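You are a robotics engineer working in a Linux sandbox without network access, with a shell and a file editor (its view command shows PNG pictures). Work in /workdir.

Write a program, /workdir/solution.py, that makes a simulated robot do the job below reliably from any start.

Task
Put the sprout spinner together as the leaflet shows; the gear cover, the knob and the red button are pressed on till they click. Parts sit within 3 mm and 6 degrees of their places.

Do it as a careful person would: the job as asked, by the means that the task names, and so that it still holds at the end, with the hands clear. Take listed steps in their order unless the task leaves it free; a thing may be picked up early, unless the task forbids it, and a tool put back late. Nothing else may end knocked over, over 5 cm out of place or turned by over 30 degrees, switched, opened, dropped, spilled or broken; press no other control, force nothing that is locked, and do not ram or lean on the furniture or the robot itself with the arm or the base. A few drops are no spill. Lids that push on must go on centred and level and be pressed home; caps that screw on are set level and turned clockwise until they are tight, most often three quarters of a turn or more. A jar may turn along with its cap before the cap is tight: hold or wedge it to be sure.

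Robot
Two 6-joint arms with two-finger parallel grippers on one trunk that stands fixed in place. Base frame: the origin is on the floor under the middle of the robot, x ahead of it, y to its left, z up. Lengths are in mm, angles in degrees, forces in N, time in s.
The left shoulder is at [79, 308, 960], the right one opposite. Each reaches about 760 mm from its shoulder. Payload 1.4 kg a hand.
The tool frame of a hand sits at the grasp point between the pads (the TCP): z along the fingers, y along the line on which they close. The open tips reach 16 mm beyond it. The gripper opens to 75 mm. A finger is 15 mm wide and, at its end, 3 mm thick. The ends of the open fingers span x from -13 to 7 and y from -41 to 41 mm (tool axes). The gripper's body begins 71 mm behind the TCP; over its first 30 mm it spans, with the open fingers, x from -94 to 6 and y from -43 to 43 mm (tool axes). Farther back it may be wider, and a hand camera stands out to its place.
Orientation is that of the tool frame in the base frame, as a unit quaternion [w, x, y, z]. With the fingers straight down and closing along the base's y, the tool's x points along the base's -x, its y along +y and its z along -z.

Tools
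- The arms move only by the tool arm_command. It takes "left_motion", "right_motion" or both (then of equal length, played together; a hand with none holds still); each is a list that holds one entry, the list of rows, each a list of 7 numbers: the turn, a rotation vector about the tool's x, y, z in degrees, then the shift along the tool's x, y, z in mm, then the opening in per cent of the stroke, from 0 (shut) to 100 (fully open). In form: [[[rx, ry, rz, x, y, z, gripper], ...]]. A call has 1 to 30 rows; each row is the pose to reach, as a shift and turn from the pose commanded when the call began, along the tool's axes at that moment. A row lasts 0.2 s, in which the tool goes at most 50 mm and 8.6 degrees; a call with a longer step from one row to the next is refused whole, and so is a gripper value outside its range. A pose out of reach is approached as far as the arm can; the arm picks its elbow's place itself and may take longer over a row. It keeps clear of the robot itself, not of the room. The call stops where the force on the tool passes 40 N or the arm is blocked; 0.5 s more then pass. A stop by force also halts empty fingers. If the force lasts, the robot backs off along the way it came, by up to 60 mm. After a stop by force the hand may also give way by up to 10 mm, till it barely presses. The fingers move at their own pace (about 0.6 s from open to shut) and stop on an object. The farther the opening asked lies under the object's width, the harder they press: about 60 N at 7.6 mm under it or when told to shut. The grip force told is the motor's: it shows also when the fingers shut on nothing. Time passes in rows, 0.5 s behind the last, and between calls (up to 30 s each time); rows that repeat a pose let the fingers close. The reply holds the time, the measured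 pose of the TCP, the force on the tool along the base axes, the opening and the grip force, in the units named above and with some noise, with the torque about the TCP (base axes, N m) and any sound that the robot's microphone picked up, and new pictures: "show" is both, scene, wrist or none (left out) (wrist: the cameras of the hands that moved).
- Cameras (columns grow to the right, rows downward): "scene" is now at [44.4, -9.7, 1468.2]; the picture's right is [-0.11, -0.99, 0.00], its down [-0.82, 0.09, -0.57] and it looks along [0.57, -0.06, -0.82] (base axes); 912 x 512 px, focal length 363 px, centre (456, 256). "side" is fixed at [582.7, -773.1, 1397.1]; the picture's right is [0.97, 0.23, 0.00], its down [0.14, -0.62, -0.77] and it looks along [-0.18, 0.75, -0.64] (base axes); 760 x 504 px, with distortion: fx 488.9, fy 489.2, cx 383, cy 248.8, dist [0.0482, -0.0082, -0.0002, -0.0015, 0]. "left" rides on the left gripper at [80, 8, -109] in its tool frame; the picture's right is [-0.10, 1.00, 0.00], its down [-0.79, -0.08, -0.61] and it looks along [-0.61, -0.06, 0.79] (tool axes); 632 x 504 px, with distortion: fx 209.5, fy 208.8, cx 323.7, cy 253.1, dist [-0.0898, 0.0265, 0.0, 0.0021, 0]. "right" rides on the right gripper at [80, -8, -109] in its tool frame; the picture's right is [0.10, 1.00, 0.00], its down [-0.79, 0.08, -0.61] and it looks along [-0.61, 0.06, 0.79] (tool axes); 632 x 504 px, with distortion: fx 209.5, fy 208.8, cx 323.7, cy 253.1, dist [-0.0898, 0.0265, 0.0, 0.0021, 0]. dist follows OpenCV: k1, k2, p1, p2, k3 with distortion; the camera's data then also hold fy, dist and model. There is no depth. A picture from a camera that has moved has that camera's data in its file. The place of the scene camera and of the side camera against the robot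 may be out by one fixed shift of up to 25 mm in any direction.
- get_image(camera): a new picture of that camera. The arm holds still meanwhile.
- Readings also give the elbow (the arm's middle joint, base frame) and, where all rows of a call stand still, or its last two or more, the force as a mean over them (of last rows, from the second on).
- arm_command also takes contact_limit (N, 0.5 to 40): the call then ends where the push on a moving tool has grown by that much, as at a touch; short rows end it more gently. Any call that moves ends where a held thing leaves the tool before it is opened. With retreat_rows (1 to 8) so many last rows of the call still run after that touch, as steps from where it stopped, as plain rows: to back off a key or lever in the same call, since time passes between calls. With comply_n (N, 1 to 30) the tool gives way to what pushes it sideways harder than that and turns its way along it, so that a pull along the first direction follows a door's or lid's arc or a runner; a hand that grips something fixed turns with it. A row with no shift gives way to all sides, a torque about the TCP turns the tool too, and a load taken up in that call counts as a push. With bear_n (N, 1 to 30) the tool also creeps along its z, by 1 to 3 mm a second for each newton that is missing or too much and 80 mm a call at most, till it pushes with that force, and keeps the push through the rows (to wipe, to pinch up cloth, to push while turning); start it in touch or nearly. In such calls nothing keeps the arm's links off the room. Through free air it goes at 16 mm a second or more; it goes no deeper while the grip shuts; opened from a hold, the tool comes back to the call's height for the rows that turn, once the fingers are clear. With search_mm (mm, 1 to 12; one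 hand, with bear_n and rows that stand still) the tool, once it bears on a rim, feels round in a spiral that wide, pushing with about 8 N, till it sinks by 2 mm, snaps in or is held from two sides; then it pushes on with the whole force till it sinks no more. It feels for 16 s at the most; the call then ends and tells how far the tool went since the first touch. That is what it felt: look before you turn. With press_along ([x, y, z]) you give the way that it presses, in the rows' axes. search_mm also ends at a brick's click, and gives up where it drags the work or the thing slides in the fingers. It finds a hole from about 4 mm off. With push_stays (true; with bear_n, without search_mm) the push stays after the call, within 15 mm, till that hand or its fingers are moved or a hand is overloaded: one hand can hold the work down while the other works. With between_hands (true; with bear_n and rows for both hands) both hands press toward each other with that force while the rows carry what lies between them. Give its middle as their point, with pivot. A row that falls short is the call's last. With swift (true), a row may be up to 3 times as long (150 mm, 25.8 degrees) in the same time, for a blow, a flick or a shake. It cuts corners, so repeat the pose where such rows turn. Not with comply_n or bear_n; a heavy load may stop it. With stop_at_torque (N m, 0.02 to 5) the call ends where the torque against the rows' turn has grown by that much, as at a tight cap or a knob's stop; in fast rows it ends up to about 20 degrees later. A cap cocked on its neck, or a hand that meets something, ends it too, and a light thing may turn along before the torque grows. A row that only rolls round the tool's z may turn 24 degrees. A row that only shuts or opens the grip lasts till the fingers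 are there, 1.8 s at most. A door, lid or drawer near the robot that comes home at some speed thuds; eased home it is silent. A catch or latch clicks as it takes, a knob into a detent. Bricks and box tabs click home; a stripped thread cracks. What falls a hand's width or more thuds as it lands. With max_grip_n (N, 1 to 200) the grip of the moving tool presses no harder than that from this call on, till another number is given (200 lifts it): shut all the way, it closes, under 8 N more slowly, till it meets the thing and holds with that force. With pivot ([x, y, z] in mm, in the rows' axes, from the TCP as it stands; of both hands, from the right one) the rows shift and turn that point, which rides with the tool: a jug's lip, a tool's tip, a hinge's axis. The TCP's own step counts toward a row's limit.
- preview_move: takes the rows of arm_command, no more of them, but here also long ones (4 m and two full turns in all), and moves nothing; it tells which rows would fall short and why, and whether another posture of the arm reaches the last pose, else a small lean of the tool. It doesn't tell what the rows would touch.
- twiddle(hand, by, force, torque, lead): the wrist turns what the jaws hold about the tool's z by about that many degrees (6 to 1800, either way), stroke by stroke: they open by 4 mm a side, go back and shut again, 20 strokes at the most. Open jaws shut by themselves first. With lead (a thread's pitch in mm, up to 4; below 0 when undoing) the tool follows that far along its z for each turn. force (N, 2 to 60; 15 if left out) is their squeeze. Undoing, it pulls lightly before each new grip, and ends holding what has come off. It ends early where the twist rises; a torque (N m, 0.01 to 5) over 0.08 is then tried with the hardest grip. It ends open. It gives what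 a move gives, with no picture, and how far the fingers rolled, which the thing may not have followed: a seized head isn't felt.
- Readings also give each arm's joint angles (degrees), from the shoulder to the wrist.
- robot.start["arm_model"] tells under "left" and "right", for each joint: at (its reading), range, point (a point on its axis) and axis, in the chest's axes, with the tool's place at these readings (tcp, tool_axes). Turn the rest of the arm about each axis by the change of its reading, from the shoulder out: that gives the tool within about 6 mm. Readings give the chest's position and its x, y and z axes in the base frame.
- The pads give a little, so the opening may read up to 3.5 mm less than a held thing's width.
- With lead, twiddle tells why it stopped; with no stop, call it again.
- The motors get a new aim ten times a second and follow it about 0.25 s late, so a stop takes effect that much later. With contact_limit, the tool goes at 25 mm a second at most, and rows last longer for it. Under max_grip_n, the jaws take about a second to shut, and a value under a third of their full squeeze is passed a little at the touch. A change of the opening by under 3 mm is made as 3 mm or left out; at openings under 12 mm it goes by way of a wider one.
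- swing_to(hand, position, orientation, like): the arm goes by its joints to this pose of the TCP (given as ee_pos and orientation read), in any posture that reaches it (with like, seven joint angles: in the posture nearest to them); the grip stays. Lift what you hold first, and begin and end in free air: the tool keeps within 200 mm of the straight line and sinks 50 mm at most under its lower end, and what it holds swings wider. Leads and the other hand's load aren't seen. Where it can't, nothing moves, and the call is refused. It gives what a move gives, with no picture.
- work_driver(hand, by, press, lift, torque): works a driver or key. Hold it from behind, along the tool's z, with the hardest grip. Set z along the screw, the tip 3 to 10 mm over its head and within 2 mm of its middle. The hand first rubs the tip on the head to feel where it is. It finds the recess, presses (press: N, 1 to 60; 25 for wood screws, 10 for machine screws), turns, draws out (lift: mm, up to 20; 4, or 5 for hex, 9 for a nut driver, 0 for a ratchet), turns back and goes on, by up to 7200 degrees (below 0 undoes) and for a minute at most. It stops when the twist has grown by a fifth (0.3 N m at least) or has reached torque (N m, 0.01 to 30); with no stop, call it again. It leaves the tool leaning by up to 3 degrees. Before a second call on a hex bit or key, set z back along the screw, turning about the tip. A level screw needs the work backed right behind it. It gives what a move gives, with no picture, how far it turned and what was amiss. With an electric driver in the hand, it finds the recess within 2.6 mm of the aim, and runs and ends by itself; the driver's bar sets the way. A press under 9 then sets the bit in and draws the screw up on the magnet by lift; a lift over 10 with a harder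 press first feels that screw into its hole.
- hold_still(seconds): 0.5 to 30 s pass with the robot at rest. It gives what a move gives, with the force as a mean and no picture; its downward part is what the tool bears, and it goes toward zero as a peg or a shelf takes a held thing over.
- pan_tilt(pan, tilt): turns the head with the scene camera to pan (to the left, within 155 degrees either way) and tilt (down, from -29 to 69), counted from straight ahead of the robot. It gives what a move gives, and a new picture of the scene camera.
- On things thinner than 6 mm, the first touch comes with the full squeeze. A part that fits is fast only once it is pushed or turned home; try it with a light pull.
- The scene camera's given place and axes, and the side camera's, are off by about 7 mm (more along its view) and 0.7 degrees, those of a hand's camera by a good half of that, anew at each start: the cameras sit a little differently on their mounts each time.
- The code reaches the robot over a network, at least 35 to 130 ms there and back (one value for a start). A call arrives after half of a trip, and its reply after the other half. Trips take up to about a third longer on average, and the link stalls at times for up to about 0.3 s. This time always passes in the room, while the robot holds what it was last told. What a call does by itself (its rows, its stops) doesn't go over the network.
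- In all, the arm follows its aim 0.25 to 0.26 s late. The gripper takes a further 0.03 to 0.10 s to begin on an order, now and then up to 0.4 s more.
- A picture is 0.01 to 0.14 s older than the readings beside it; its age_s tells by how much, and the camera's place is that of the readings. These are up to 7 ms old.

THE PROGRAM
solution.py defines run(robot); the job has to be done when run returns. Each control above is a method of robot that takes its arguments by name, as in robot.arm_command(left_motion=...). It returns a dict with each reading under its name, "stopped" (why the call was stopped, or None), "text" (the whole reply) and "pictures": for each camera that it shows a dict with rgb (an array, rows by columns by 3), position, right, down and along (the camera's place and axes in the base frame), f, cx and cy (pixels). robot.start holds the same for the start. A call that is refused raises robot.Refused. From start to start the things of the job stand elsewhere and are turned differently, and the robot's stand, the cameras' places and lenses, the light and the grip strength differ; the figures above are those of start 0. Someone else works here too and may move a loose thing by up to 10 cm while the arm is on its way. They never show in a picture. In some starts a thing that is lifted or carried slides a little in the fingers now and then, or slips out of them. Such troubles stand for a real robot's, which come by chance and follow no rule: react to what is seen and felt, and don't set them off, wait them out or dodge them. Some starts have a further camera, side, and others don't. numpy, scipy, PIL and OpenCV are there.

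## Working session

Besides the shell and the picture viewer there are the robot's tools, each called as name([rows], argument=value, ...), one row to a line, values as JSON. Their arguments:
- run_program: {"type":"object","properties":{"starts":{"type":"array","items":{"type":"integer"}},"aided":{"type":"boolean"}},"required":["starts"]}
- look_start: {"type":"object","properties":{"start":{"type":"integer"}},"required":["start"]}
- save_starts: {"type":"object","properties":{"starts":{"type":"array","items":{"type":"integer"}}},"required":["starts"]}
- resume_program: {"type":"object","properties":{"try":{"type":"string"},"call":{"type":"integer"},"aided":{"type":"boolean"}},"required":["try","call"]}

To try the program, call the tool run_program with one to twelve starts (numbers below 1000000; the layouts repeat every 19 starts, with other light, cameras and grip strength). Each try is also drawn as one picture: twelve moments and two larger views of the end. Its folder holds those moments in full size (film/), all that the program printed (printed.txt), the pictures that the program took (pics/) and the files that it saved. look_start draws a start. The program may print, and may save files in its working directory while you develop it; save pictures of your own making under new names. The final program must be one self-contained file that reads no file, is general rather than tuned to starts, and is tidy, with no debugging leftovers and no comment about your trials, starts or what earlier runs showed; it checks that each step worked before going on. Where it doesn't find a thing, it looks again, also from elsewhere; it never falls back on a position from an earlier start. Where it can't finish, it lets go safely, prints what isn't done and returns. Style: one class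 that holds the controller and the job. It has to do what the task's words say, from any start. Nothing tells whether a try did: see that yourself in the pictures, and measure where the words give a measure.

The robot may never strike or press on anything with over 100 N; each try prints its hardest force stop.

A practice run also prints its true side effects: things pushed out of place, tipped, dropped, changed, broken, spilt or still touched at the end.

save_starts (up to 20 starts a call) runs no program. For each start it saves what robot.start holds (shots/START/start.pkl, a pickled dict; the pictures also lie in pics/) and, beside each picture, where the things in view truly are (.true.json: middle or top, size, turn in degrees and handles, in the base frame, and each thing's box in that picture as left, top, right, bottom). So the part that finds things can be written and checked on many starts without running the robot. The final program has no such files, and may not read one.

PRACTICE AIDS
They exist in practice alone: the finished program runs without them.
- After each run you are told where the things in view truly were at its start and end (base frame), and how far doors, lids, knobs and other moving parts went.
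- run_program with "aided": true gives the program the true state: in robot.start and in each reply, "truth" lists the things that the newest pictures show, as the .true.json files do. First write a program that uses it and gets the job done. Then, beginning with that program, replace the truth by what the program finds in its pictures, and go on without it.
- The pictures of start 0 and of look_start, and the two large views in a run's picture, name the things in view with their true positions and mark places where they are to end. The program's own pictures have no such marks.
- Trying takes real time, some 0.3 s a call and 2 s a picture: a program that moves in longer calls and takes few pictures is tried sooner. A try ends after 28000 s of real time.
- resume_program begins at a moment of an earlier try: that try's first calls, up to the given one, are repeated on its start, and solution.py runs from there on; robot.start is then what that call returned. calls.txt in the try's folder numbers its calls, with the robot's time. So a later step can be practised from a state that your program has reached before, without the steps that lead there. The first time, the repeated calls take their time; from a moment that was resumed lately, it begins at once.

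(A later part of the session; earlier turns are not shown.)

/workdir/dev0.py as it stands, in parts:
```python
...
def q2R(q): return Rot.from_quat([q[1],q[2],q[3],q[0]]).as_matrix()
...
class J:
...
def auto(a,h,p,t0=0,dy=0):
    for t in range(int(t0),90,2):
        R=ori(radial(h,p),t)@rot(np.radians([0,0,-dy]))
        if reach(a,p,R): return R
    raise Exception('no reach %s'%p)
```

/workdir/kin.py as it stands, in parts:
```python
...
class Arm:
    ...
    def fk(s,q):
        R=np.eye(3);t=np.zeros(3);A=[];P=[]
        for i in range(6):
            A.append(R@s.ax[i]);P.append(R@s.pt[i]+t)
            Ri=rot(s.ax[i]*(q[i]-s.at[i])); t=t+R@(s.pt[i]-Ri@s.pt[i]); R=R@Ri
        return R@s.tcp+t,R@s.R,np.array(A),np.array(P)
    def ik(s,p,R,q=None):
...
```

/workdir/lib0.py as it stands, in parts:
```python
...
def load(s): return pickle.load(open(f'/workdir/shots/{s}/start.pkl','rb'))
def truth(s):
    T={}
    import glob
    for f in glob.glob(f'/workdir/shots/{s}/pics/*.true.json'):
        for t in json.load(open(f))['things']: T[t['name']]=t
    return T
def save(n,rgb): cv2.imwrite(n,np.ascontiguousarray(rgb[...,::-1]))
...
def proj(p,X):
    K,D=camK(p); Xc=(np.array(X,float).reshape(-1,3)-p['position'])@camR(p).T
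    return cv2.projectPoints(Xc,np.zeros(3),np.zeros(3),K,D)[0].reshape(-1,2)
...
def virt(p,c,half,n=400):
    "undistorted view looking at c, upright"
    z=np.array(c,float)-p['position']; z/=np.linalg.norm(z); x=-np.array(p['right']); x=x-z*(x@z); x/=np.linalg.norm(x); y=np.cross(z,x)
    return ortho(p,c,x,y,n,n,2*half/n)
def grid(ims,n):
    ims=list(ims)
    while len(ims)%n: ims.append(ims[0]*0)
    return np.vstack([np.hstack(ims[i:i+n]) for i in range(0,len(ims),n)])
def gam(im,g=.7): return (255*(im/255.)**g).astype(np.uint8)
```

View /workdir/v/a.png

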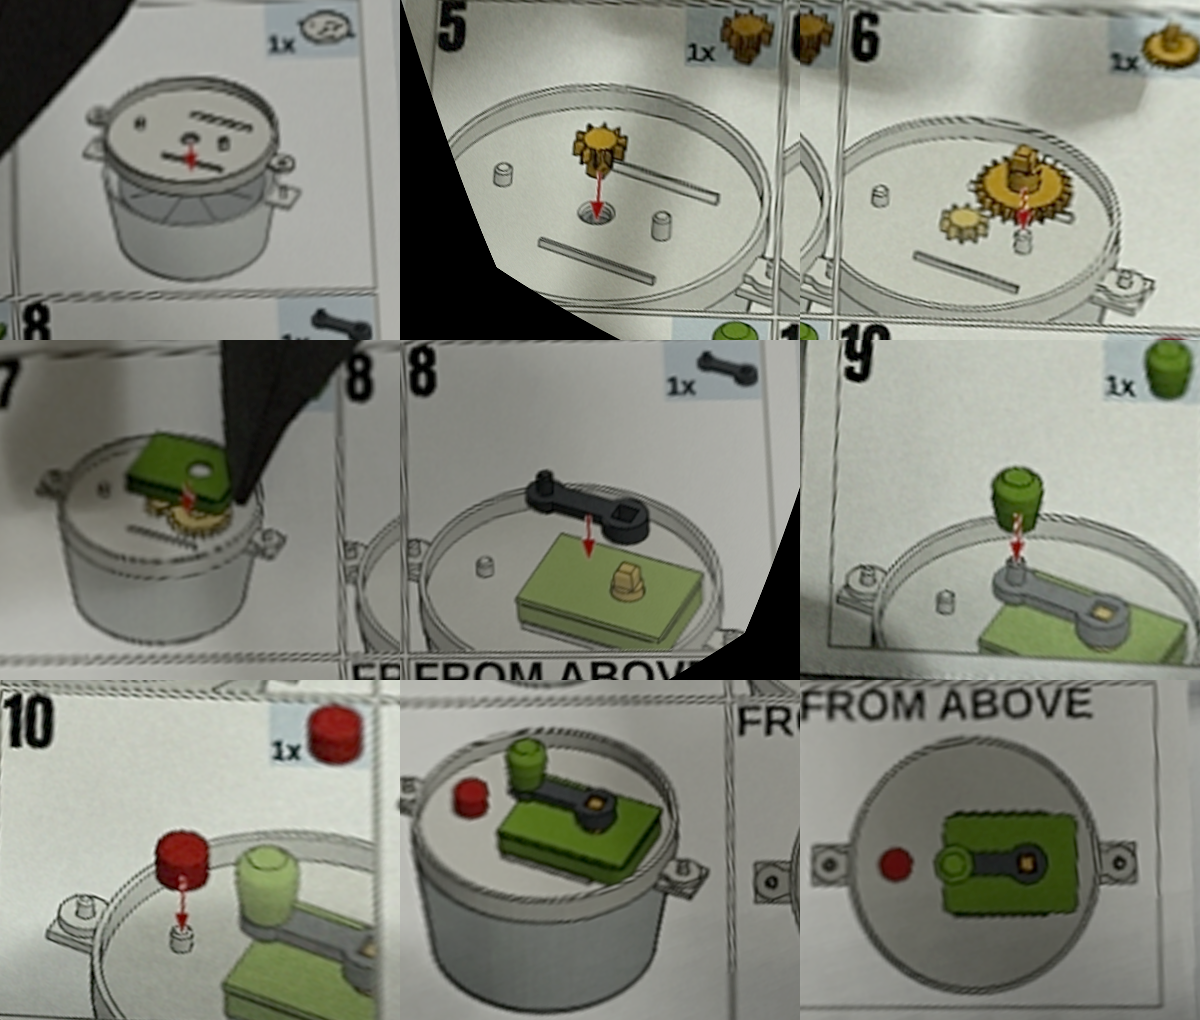

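View /workdir/v/b.png

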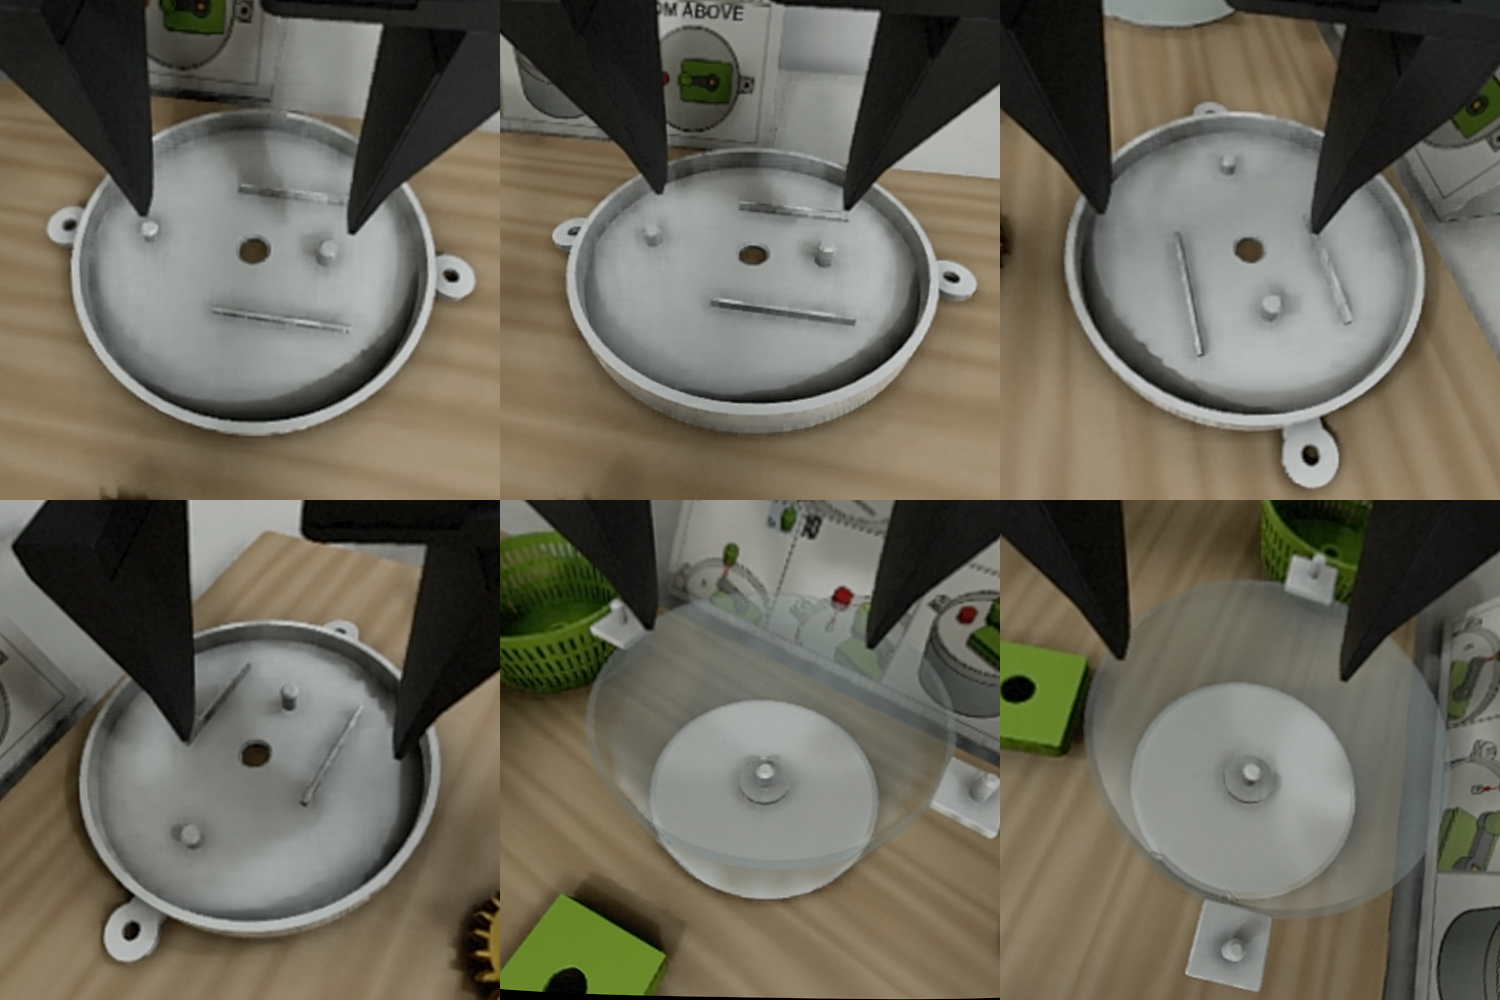

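```bash
cd /workdir; python3 - <<'E'
from lib0 import *
S=pickle.load(open('runs/004_start2/shots.pkl','rb'))
T=truth(2)
ims=[]
for n,half in (('large gear',40),('spinner crank',45),('crank knob',30),('gear cover',60)):
    for o in S:
        if o['tag']==n and o['hand']=='right': ims.append(gam(virt(o['pictures']['right'],T[n]['centre'],half,300)))
save('v/b.png',grid(ims,5))
E
cat >> dev0.py <<'E'
def jmove(j,a,h,p,R,g=None,show=None,**k):
    "joint-space interpolation"
    p0,R0=j.cmd[h]; g=j.g[h] if g is None else g; j.g[h]=g
    q0,_=a.ik(p0,R0); q1,_=a.ik(np.array(p,float),R,q0)
    for n in range(1,29):
        P=[a.fk(q0+(q1-q0)*i/n)[:2] for i in range(n+1)]
        if max(max(np.linalg.norm(x[0]-y[0])/40,Rot.from_matrix(x[1].T@y[1]).magnitude()/np.radians(7.5)) for x,y in zip(P,P[1:]))<1: break
    rows=[[*Rot.from_matrix(R0.T@x[1]).as_rotvec(degrees=True),*(R0.T@(x[0]-p0)),g] for x in P[1:]]
    rows+=[rows[-1]]*2
    if show: k['show']=show
    o=j.r.arm_command(**{h+'_motion':[[[float(x) for x in r] for r in rows]]},**k)
    j.cmd[h]=P[-1]; j.last=o
    e=Rot.from_matrix(q2R(o[h+'_orientation'])@R.T).as_rotvec(degrees=True)
    if 'reach' in o['text'] or o['stopped'] or np.linalg.norm(np.array(o[h+'_ee_pos'])-p)>8:
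        print(h,np.round(p),'err',np.round(np.array(o[h+'_ee_pos'])-p,1),np.round(e,1),o['stopped'],[l for l in o['text'].split('\n') if 'reach' in l])
        if 'reach' in o['text']: j.cmd[h]=(np.array(o[h+'_ee_pos']),q2R(o[h+'_orientation']))
    return o
E
cat > solution.py <<'E'
import sys; sys.path.insert(0,'/workdir')
from dev0 import *
def run(robot):
    j=J(robot); A={h:Arm(robot.start['arm_model'][h]) for h in ('left','right')}
    T={t['name']:t for t in robot.start['truth']}
    out=[]
    def shot(h,p,t0=0,dy=0,tag=''):
        o=jmove(j,A[h],h,p,auto(A[h],h,p,t0,dy),show='wrist'); o=dict(o); o['tag']=tag; o['hand']=h; out.append(o)
    def go(h,p,t0=0,dy=0): jmove(j,A[h],h,p,auto(A[h],h,p,t0,dy))
    go('right',[330,-400,1000],10)
    go('left',[330,400,1000],10)
    o=robot.get_image(camera='scene'); out.append(dict(o,tag='scene',hand='scene')); T.update({t['name']:t for t in o['truth']})
    for h,names in (('left',['small gear','brake button','drive plate','spinner basket','gear cover']),('right',['spinner lid','large gear','spinner crank','crank knob'])):
        for n in names:
            c=np.array(T[n]['centre']); top=T[n]['foot_top_z'][1]
            go(h,[c[0]-20,c[1],900],10)
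            for t0,dy,dx,dz in ((-20,0,0,25),(0,0,0,22),(20,0,0,22),(0,60,0,25),(0,-60,0,25)):
                shot(h,[c[0]+dx,c[1],top+dz],t0,dy,tag=n)
            go(h,[c[0]-20,c[1],900],10)
        go(h,[330,-400 if h=='right' else 400,1000],10)
    pickle.dump(out,open('shots.pkl','wb'))
E
```

```text
(no output)
```

View /workdir/v/b.png

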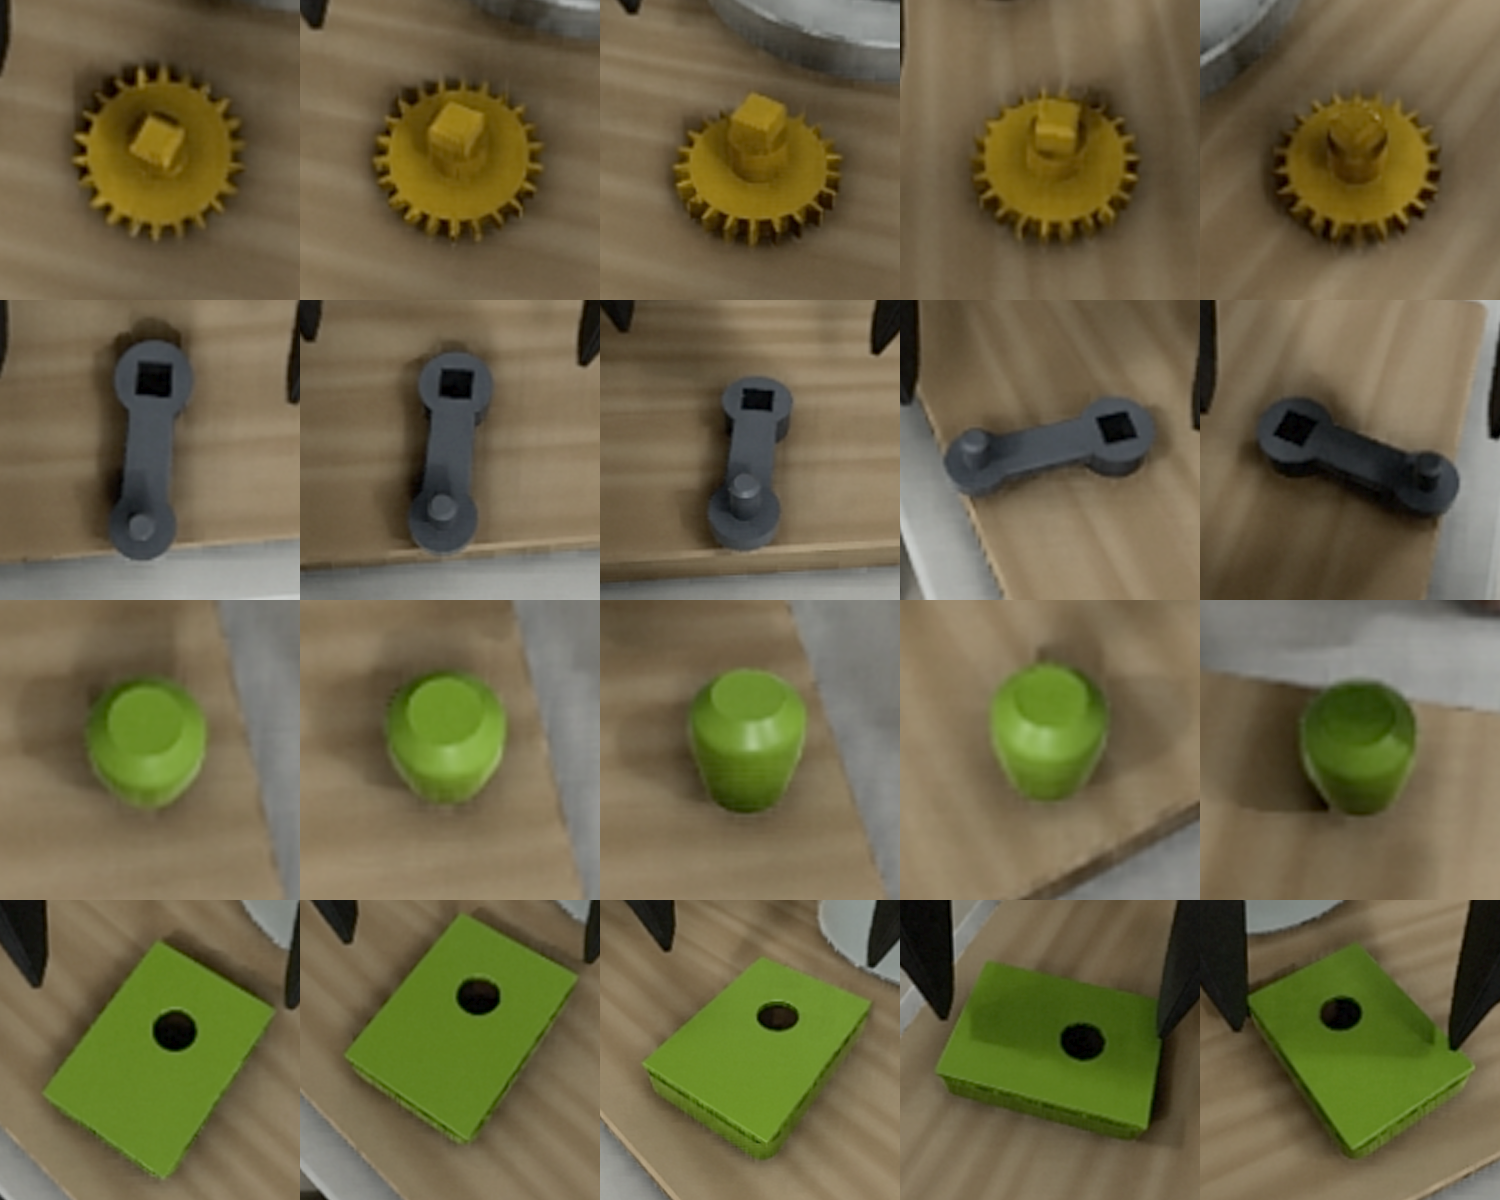

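run_program(starts=[18], aided=true)

```text
start 18: the program ran to its end; ended at 158 s after 68 calls; force stops 1, the hardest at 42 N; side effects: none; picture: runs/005_start18/film.png
truly, at the start (base frame, mm): spinner bowl middle [526.0, 49.0, 799.0], turned -90.0 degrees; spinner basket middle [545.0, 240.0, 783.0], turned -90.0 degrees; drive plate middle [447.0, 443.0, 765.0], turned 10.0 degrees; spinner lid middle [532.0, -186.0, 763.0], turned -90.0 degrees; small gear middle [329.0, 172.0, 766.0], turned -21.0 degrees; large gear middle [363.0, -192.0, 771.0], turned 179.0 degrees; spinner crank middle [502.0, -321.0, 767.0], turned 177.0 degrees; gear cover middle [379.0, 258.0, 763.0], turned 19.0 degrees; crank knob middle [389.0, -367.0, 751.0], turned -177.0 degrees; brake button middle [452.0, 336.0, 763.0], turned 97.0 degrees; door lever middle [189.0, 722.0, 1021.0], turned to -0.0 degrees (shut 0.0, open 40.0); spinner board middle [476.0, 49.0, 755.0], turned -90.0 degrees
truly, at the end (base frame, mm): spinner bowl middle [526.0, 49.0, 799.0], turned -90.0 degrees; spinner basket middle [557.0, 254.0, 783.0], turned -117.0 degrees; drive plate middle [447.0, 443.0, 765.0], turned 10.0 degrees; spinner lid middle [532.0, -186.0, 763.0], turned -90.0 degrees; small gear middle [329.0, 172.0, 766.0], turned -21.0 degrees; large gear middle [363.0, -192.0, 771.0], turned 179.0 degrees; spinner crank middle [502.0, -321.0, 767.0], turned 177.0 degrees; gear cover middle [379.0, 258.0, 763.0], turned 19.0 degrees; crank knob middle [389.0, -367.0, 751.0], turned -177.0 degrees; brake button middle [452.0, 336.0, 763.0], turned 97.0 degrees; checked napkin middle [520.0, -442.0, 761.0], its own corners [[527.0, -397.0, 741.0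], [417.0, -420.0, 742.0], [545.0, -450.0, 780.0], [609.0, -496.0, 741.0]], 27% lying open; door lever middle [189.0, 722.0, 1021.0], turned to -0.0 degrees (shut 0.0, open 40.0)
truly, parts that move: door lever turns from 0 (shut) to 40 (open) degrees: -0 at the start, -0 to -0 on the way, -0 at the end
left [447. 443. 800.] err [ 6.7  4.6 -3.9] [ 0.9 -2.1  0.1] None []
left [545. 240. 832.] err [-0.6 -0.5 -9.1] [ 0.2  1.4 -0. ] None []
left [545. 240. 835.] err [ 36.4   8.8 -29.8] [-5.2 -9.9 78.9] stopped in row 8 (left hand): the force on the tool passed its limit at 42 N (the readings are from after the stop); the commanded pose is now the measured one []
left [525. 240. 900.] err [ 72.8  -9.4 100.3] [ -0.7 -25.1  51.7] None ['left hand out of reach, approached as far as the arm can: row 6 (row 6: joint 4 at its end (1 is at the shoulder); short by 32.0 mm and 6.0 degrees)']
left [359. 258. 900.] err [-63.2  11.7  48.2] [ 2.5 11.3 -0.1] None []
left [379. 258. 796.] err [-85.4  16.3  42.4] [ 2.3 10.7 -0.3] None []
left [379. 258. 793.] err [-87.   17.7  42.4] [ 2.5 11.7  0. ] None []
left [379. 258. 793.] err [-87.6  18.   43.6] [ 2.7 11.9  0.1] None []
left [379. 258. 796.] err [-86.2  17.   43.5] [ 2.2 10.9 -0.4] None []
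left [379. 258. 796.] err [-85.8  18.5  43.6] [ 2.7 11.3  0.4] None []
left [359. 258. 900.] err [-65.8  12.7  43.6] [ 2.3 11.6 -0.3] None []
left [ 330  400 1000] err [-28.6 -13.8  31.8] [ 2.3  9.7 -5.6] None ['left hand out of reach, approached as far as the arm can: row 5 (row 5: joint 4 at its end (1 is at the shoulder); short by 33.0 mm and 5.0 degrees)']
```

```bash
cd /workdir; python3 - <<'E'
from lib0 import *
S=pickle.load(open('runs/005_start18/shots.pkl','rb'))
T=truth(18)
ims=[]
for n,half in (('small gear',28),('brake button',28),('drive plate',85),('spinner basket',90),('crank knob',35)):
    for o in S:
        if o['tag']==n: ims.append(gam(virt(o['pictures'][o['hand']],T[n]['centre'],half,320)))
save('v/b.png',grid(ims,5))
E
```

```text
(no output)
```

View /workdir/v/b.png

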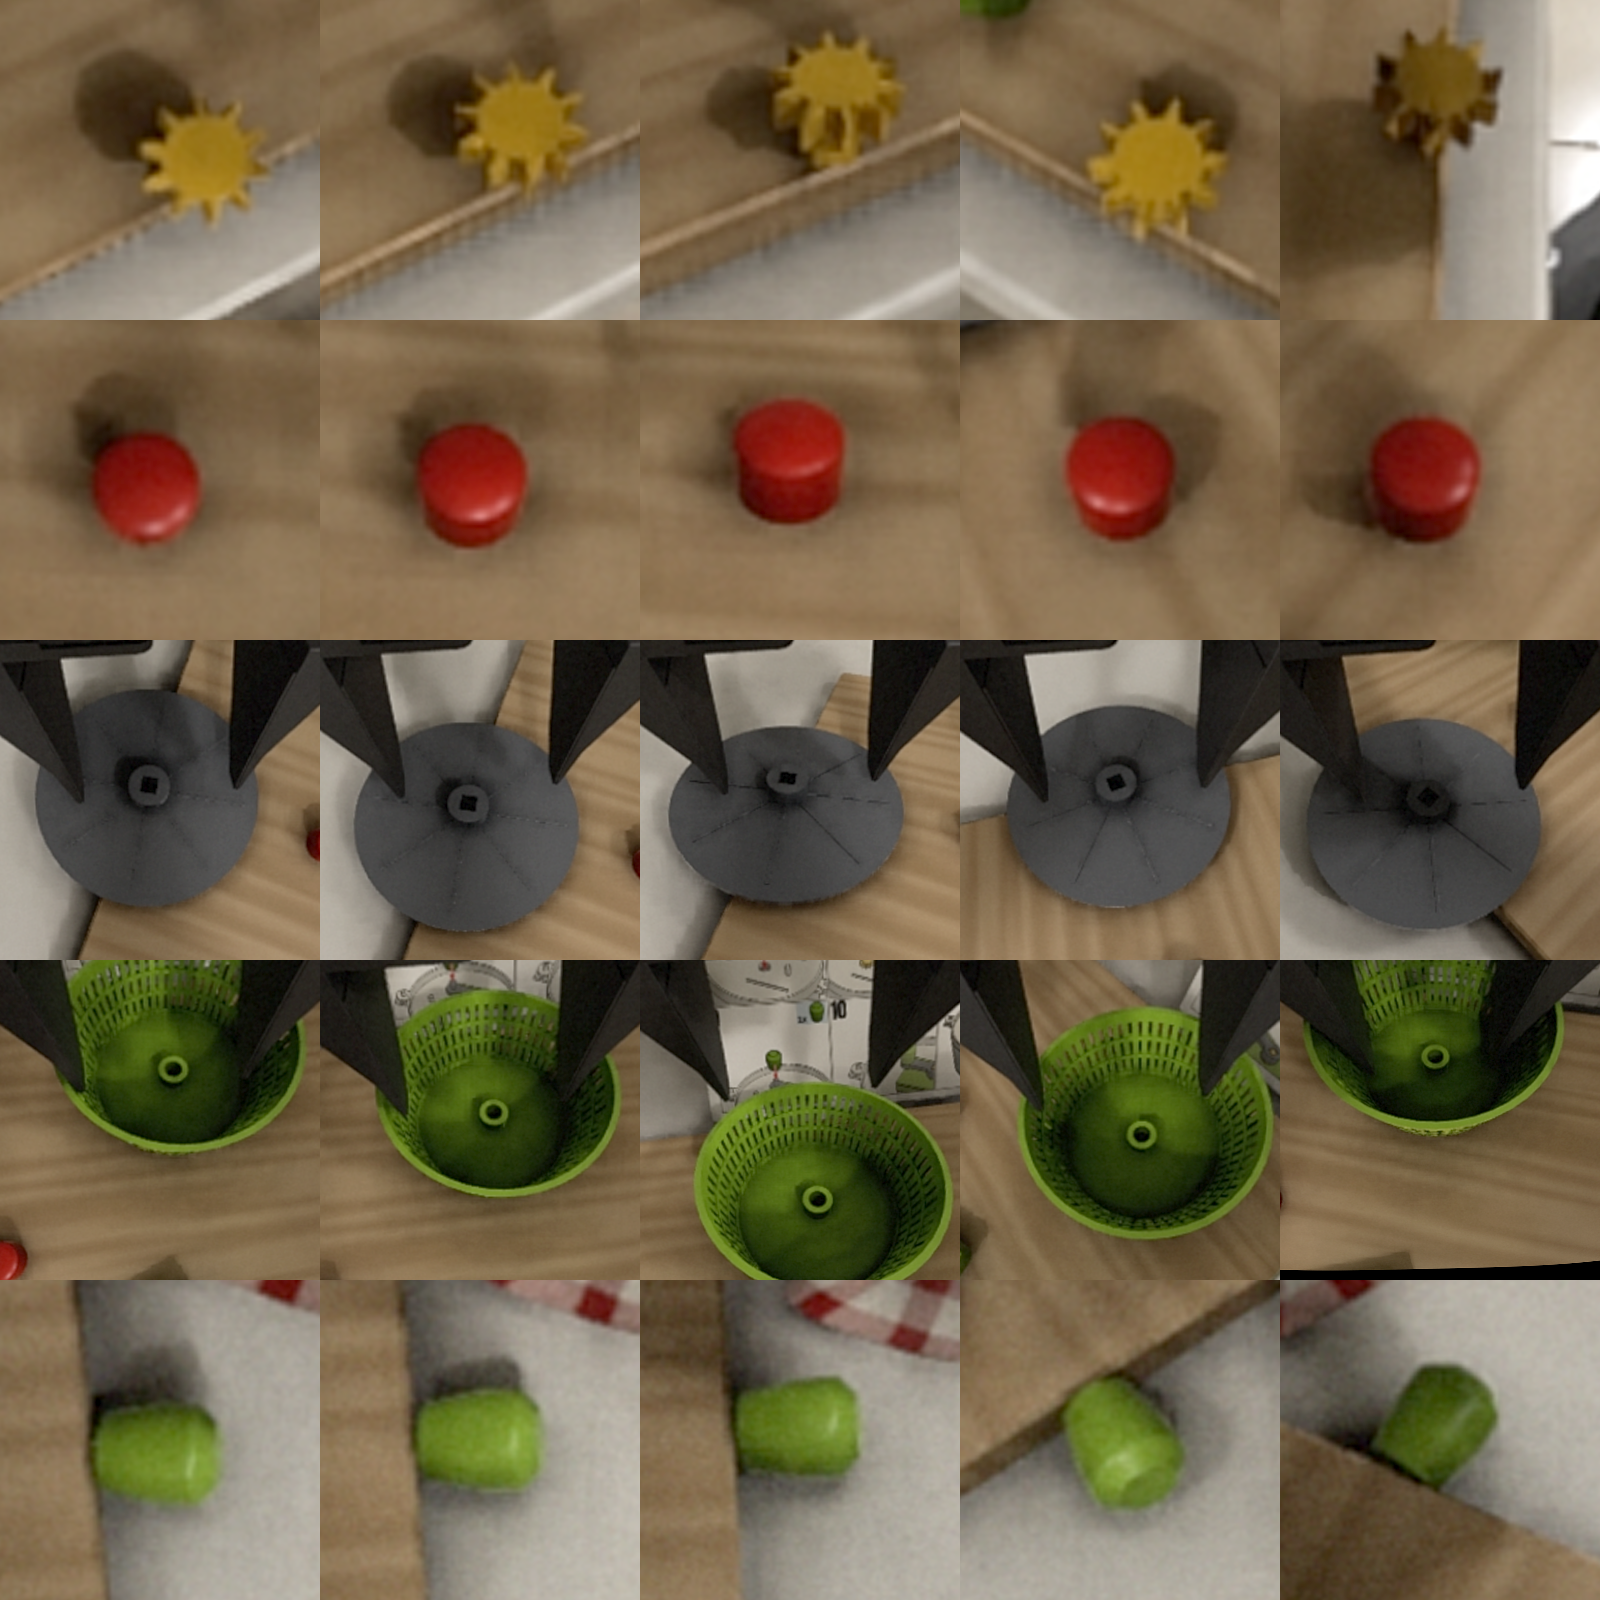

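```bash
cd /workdir
cat > vis.py <<'E'
import numpy as np, cv2
from scipy.spatial.transform import Rotation as Rot
def rot(w): return cv2.Rodrigues(np.asarray(w,float))[0]
def rotvec(R): return Rot.from_matrix(R).as_rotvec()
def rz(d): return rot([0,0,np.radians(d)])
def pose(R=np.eye(3),p=(0,0,0)):
    T=np.eye(4); T[:3,:3]=R; T[:3,3]=p; return T
def inv(T): return pose(T[:3,:3].T,-T[:3,:3].T@T[:3,3])
def apply(T,P): return np.asarray(P,float)@T[:3,:3].T+T[:3,3]
def unit(v): return v/(np.linalg.norm(v,axis=-1,keepdims=True)+1e-12)
def ortho_R(M):
    u,_,v=np.linalg.svd(M); return u@v
class View:
    def __init__(s,pic):
        s.rgb=pic['rgb']; s.f=np.array([pic['f'],pic.get('fy',pic['f'])]); s.c=np.array([pic['cx'],pic['cy']])
        s.dist=np.array(pic.get('dist',np.zeros(5)),float)
        s.T=pose(ortho_R(np.array([pic['right'],pic['down'],pic['along']],float).T),pic['position'])
        s.img=cv2.GaussianBlur(s.rgb.astype(np.float32),(0,0),.6)
        s.h,s.w=s.rgb.shape[:2]
    def project(s,X):
        z=np.maximum(X[...,2],1); x=X[...,0]/z; y=X[...,1]/z; k1,k2,p1,p2,k3=s.dist; r=np.minimum(x*x+y*y,8); g=1+r*(k1+r*(k2+r*k3))
        return np.stack([x*g+2*p1*x*y+p2*(r+2*x*x),y*g+p1*(r+2*y*y)+2*p2*x*y],-1)*s.f+s.c
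    def rays(s,uv):
        t=(np.asarray(uv,float)-s.c)/s.f; x=t.copy()
        for _ in range(12):
            x+=t-(s.project(np.concatenate([x*100,np.full(x.shape[:-1]+(1,),100.)],-1))-s.c)/s.f
        return unit(np.concatenate([x,np.ones(x.shape[:-1]+(1,))],-1))
def sample(img,uv):
    uv=np.asarray(uv,np.float32); return cv2.remap(img,uv[...,0],uv[...,1],cv2.INTER_LINEAR,borderMode=cv2.BORDER_REPLICATE)
def rect(x0,x1,y0,y1): return [(x0,y0),(x1,y0),(x1,y1),(x0,y1)]
def in_polygon(poly,x,y):
    out=np.zeros(np.broadcast(x,y).shape,bool)
    for (a,b),(c,d) in zip(poly,poly[1:]+poly[:1]):
        if b!=d: out^=((b>y)!=(d>y))&(x<a+(y-b)*(c-a)/(d-b))
    return out
class Shape:
    "solids: ('lathe', profile, centre) / ('prism', outline, z0, z1); '-lathe', '-prism' cut"
    def __init__(s,solids,step=1.5,res=.4,like=None):
        s.solids=solids; s.res=res; s.step=step
        P,T,G=[],[],[]; s.cones=[]; s.counts=[]; it=iter(like.counts) if like else None
        def count(n):
            n=next(it) if it else max(int(n),1); s.counts.append(n); return n
        for k,(kind,poly,*a) in enumerate(solids):
            if 'lathe' in kind:
                c=np.array([*a[0],0.])
                for i,(r,z) in enumerate(poly):
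                    r1,z1=poly[(i+1)%len(poly)]
                    if r>0:
                        n=count(max(12,2*np.pi*r/(step*(1+r/50)))); t=(np.arange(n)+.5)*2*np.pi/n
                        P.append(c+np.c_[r*np.cos(t),r*np.sin(t),np.full(n,z)]); T.append(np.c_[-np.sin(t),np.cos(t),0*t])
                    if (r>0 or r1>0) and z1>z and kind=='lathe': s.cones.append((c,r,z,r1,z1,count(abs(z1-z)/step)))
            else:
                for p,q in zip(poly,poly[1:]+poly[:1]):
                    for u,v in (((*p,a[0]),(*q,a[0])),((*p,a[1]),(*q,a[1])),((*p,a[0]),(*p,a[1]))):
                        u,v=np.array(u,float),np.array(v,float); L=np.linalg.norm(v-u); n=count(L/(step*(1+L/100)))
                        P.append(u+np.outer((np.arange(n)+.5)/n,v-u)); T.append(np.tile(unit(v-u),(n,1)))
        P,T=np.vstack(P),np.vstack(T)
        if like: s.keep,s.N,s.lo,s.grid=like.keep,like.N,like.lo,like.grid
        else:
            s.lo=P.min(0)-2*res; n=np.ceil((P.max(0)+2*res-s.lo)/res).astype(int)+1
            s.grid=s.solid(*np.ix_(*[s.lo[i]+res*np.arange(n[i],dtype=np.float32) for i in range(3)]))
            a=unit(np.cross(T,[.31,.53,.79])); b=np.cross(T,a); t=(np.arange(24)+.3)*np.pi/12
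            D=a[:,None]*np.cos(t)[:,None]+b[:,None]*np.sin(t)[:,None]
            o=s.solid(*np.moveaxis(P[:,None]+.3*D,-1,0)); f=o.mean(1)
            s.keep=(f>.05)&(f<.9)&(abs(f-.5)>.06); s.N=-unit((D*o[...,None]).sum(1))[s.keep]
        s.P,s.T=P[s.keep],T[s.keep]; s.size=np.linalg.norm(np.array(s.grid.shape)*res)
    def solid(s,x,y,z):
        out=np.zeros(np.broadcast(x,y,z).shape,bool)
        for kind,poly,*a in s.solids:
            m=in_polygon(poly,np.hypot(x-a[0][0],y-a[0][1])+1e-6,z) if 'lathe' in kind else in_polygon(poly,x,y)&((z>=a[0])&(z<=a[1]))
            out=out&~m if kind[0]=='-' else out|m
        return out
    def inside(s,X):
        i=np.clip(np.rint((X-s.lo)/s.res).astype(np.int32),0,np.array(s.grid.shape)-1)
        return s.grid[i[...,0],i[...,1],i[...,2]]
    def blocks(s,A,B):
        "whether the segments A-B pass through the solid"
        D=B-A; D=np.where(abs(D)<1e-9,1e-9,D); a=(s.lo-A)/D; b=(s.lo+s.res*np.array(s.grid.shape)-A)/D
        t0=np.maximum(np.minimum(a,b).max(1),0); t1=np.minimum(np.maximum(a,b).min(1),1); m=t1>t0; out=np.zeros(len(A),bool)
        if m.any():
            n=int(np.clip(((t1-t0)*np.linalg.norm(D,axis=1))[m].max()/(2*s.res),4,120))
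            t=t0[m,None]+(t1-t0)[m,None]*np.linspace(0,1,n)
            out[m]=s.inside(A[m,None]+t[...,None]*D[m,None]).any(1)
        return out
    def edges(s,eye):
        P,T,N=[s.P],[s.T],[s.N]
        for c,r0,z0,r1,z1,n in s.cones:
            e=eye-c; k=(r1-r0)/(z1-z0); q=(r0+k*(e[2]-z0))/max(np.hypot(*e[:2]),1e-6); ok=abs(q)<1
            for sg in (-1,1):
                t=np.arctan2(e[1],e[0])+sg*np.arccos(np.clip(q,-1,1)); d=np.array([np.cos(t),np.sin(t),0]); f=(np.arange(n)+.5)/n
                P.append(c+np.outer(r0+f*(r1-r0),d)+np.outer(z0+f*(z1-z0),[0,0,1])); T.append(np.tile(unit(d*k+[0,0,1]),(n,1)))
                N.append(np.tile(unit(d-[0,0,k])*(1 if ok else -1),(n,1)))
        return np.vstack(P),np.vstack(T),np.vstack(N)
    def visible(s,eye):
        P,T,N=s.edges(eye); A=P+N*1.6*s.res
        return ~s.blocks(A,np.broadcast_to(eye,A.shape))
def lathe(profile,at=(0,0)): return ('lathe',list(profile),at)
def rod(r,z0,z1,at=(0,0),ch=0): return lathe([(0,z0),(r,z0)]+([(r,z1-ch),(r-ch,z1)] if ch else [(r,z1)])+[(0,z1)],at)
def bore(r,z0,z1,at=(0,0)): return ('-lathe',)+rod(r,z0,z1,at)[1:]
def prism(o,z0,z1): return ('prism',list(o),z0,z1)
def pocket(o,z0,z1): return ('-prism',list(o),z0,z1)
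def measure(view,X,Tn,K,img=None):
    "X,Tn in camera frame -> u,n,offsets,gradient profile"
    u=view.project(X); t=unit(view.project(X+.2*Tn)-u); n=np.c_[-t[:,1],t[:,0]]
    o=np.arange(-K-1,K+1.01,.5); img=view.img if img is None else img
    g=sum(sample(img,u[:,None]+o[:,None]*n[:,None]+a*t[:,None]) for a in (-.8,0,.8))/3
    g=np.sqrt(g+8)*8
    d=g[:,2:]-g[:,:-2]; d=np.linalg.norm(d,axis=-1) if d.ndim==3 else abs(d)
    return u,n,o[1:-1],d
def peaks(o,d,thr=3.,sig=3.):
    a,b,c=d[:,:-2],d[:,1:-1],d[:,2:]; pk=(b>a)&(b>=c)&(b>thr)
    off=o[1:-1]+.25*(a-c)/np.minimum(a-2*b+c,-1e-6)
    sc=np.where(pk,np.minimum(b,25)**.7*np.exp(-.5*(o[1:-1]/sig)**2),0); i=sc.argmax(1); r=np.arange(len(d))
    return off[r,i],np.where(sc[r,i]>0,b[r,i],0)
E
cat > shapes.py <<'E'
from vis import *
def gear(n,r0,r1,w0,w1,ph=0):
    out=[]
    for k in range(n):
        R=rz(ph+360*k/n)[:2,:2]
        out+=[tuple(R@p) for p in ((r0,-w0/2),(r1,-w1/2),(r1,w1/2),(r0,w0/2))]
    return out
PAR=dict(
 lid=dict(R=75,t=3,H=15,fl=3,ex=86,er=10,eh=3.6,et=3,ew=7,hole=6.5,gx=32,gr=3.6,gh=13,bx=-48,br=3.5,bh=12,ry=25.5,rw=2,r0=-13,r1=45,rh=6),
)
def lid(R,t,H,fl,ex,er,eh,et,ew,hole,gx,gr,gh,bx,br,bh,ry,rw,r0,r1,rh):
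    S=[lathe([(hole,0),(R,0),(R,H),(R-t,H),(R-t,fl),(hole,fl)]),rod(gr,fl,gh,(gx,0)),rod(br,fl,bh,(bx,0))]
    for s in (-1,1):
        S+=[prism(rect(s*(R-2),s*ex,-ew,ew),0,et),rod(er,0,et,(s*ex,0)),bore(eh,0,et,(s*ex,0)),prism(rect(r0,r1,s*ry-rw/2,s*ry+rw/2),fl,rh)]
    return S
E
cat > t1.py <<'E'
from lib0 import *; from shapes import *; import time
S=pickle.load(open('runs/004_start2/shots.pkl','rb')); T=truth(2)
t=time.time(); sh=Shape(lid(**PAR['lid']),res=.5); print(time.time()-t,len(sh.P))
def fit(v,sh,Tc,Ks=(14,10,6,4,3,2,2)):
    for K in Ks:
        eye=inv(Tc)[:3,3]; P,Tn,_=sh.edges(eye); m=sh.visible(eye); P,Tn=P[m],Tn[m]
        X=apply(Tc,P); u,n,o,d=measure(v,X,Tn@Tc[:3,:3].T,K); off,st=peaks(o,d,sig=K*.7)
        dark=sample(cv2.erode(v.img.max(2),np.ones((5,5))),u[None])[0]<30
        tgt=u+n*off[:,None]; w0=np.minimum(st/15,1)*~dark
        for it in range(4):
            X=apply(Tc,P); u=v.project(X); r=((tgt-u)*n).sum(1); c=Tc[:3,3]
            G=np.stack([((v.project(X+.01*e)-u)*n).sum(1)/.01 for e in np.eye(3)],1); J=np.c_[G,np.cross(X-c,G)]
            w=w0/(1+(r/(K*.2))**2); dx=np.linalg.solve(J.T@(J*w[:,None])+np.diag([.01]*3+[1000]*3),J.T@(w*r))
            Tc=pose(rot(dx[3:])@Tc[:3,:3],c+dx[:3])
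    return Tc,np.median(abs(r[w0>0]))
def draw(v,sh,Tc,half,n=600):
    c=Tc[:3,3]; z=unit(c); x=unit(np.cross([0,-1,0],z)); y=np.cross(z,x); g=(np.arange(n)-n/2)*2*half/n
    im=cv2.remap(v.rgb,*np.moveaxis(v.project(c+g[None,:,None]*x+g[:,None,None]*y).astype(np.float32),-1,0),cv2.INTER_CUBIC); im=gam(im)
    eye=inv(Tc)[:3,3]; X=apply(Tc,sh.edges(eye)[0][sh.visible(eye)]); X=X*(np.linalg.norm(c)/(X@z))[:,None]-c
    for a,b in zip(X@x,X@y): cv2.circle(im,(int(16*(a/half*n/2+n/2)),int(16*(b/half*n/2+n/2))),12,(255,0,255),-1,cv2.LINE_AA,4)
    return im
if __name__=='__main__':
  ims=[]
  for o in S:
    if o['tag']=='spinner lid':
        v=View(o['pictures']['right']); W=pose(rz(-90),[529,-265,756]); t=time.time(); Tc,e=fit(v,sh,inv(v.T)@W)
        C=W@inv(Tc); print(round(time.time()-t,2),np.round(C[:3,3]-v.T[:3,3],1),np.round(np.degrees(rotvec(C[:3,:3]@v.T[:3,:3].T)),2),e)
        ims.append(draw(v,sh,Tc,110,750))
  save('v/a.png',grid(ims[1:5],2))
E
python3 t1.py
```

```text
0.14482355117797852 975
0.14 [15.3  3.   9.4] [-1.17  5.42  0.23] 0.6770215729142042
0.14 [12.   0.6  4.1] [-0.07  4.25  0.48] 0.6022582749846838
0.14 [-5.7  0.3 -2.7] [ 1.07 -1.55 -0.86] 0.3755877158000559
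0.14 [-7.2 -4.8 -2.8] [ 1.08 -1.58 -1.56] 0.3884473567139942
0.15 [11.9  5.3  5.1] [-0.68  3.53 -1.84] 0.8180354241180822
```

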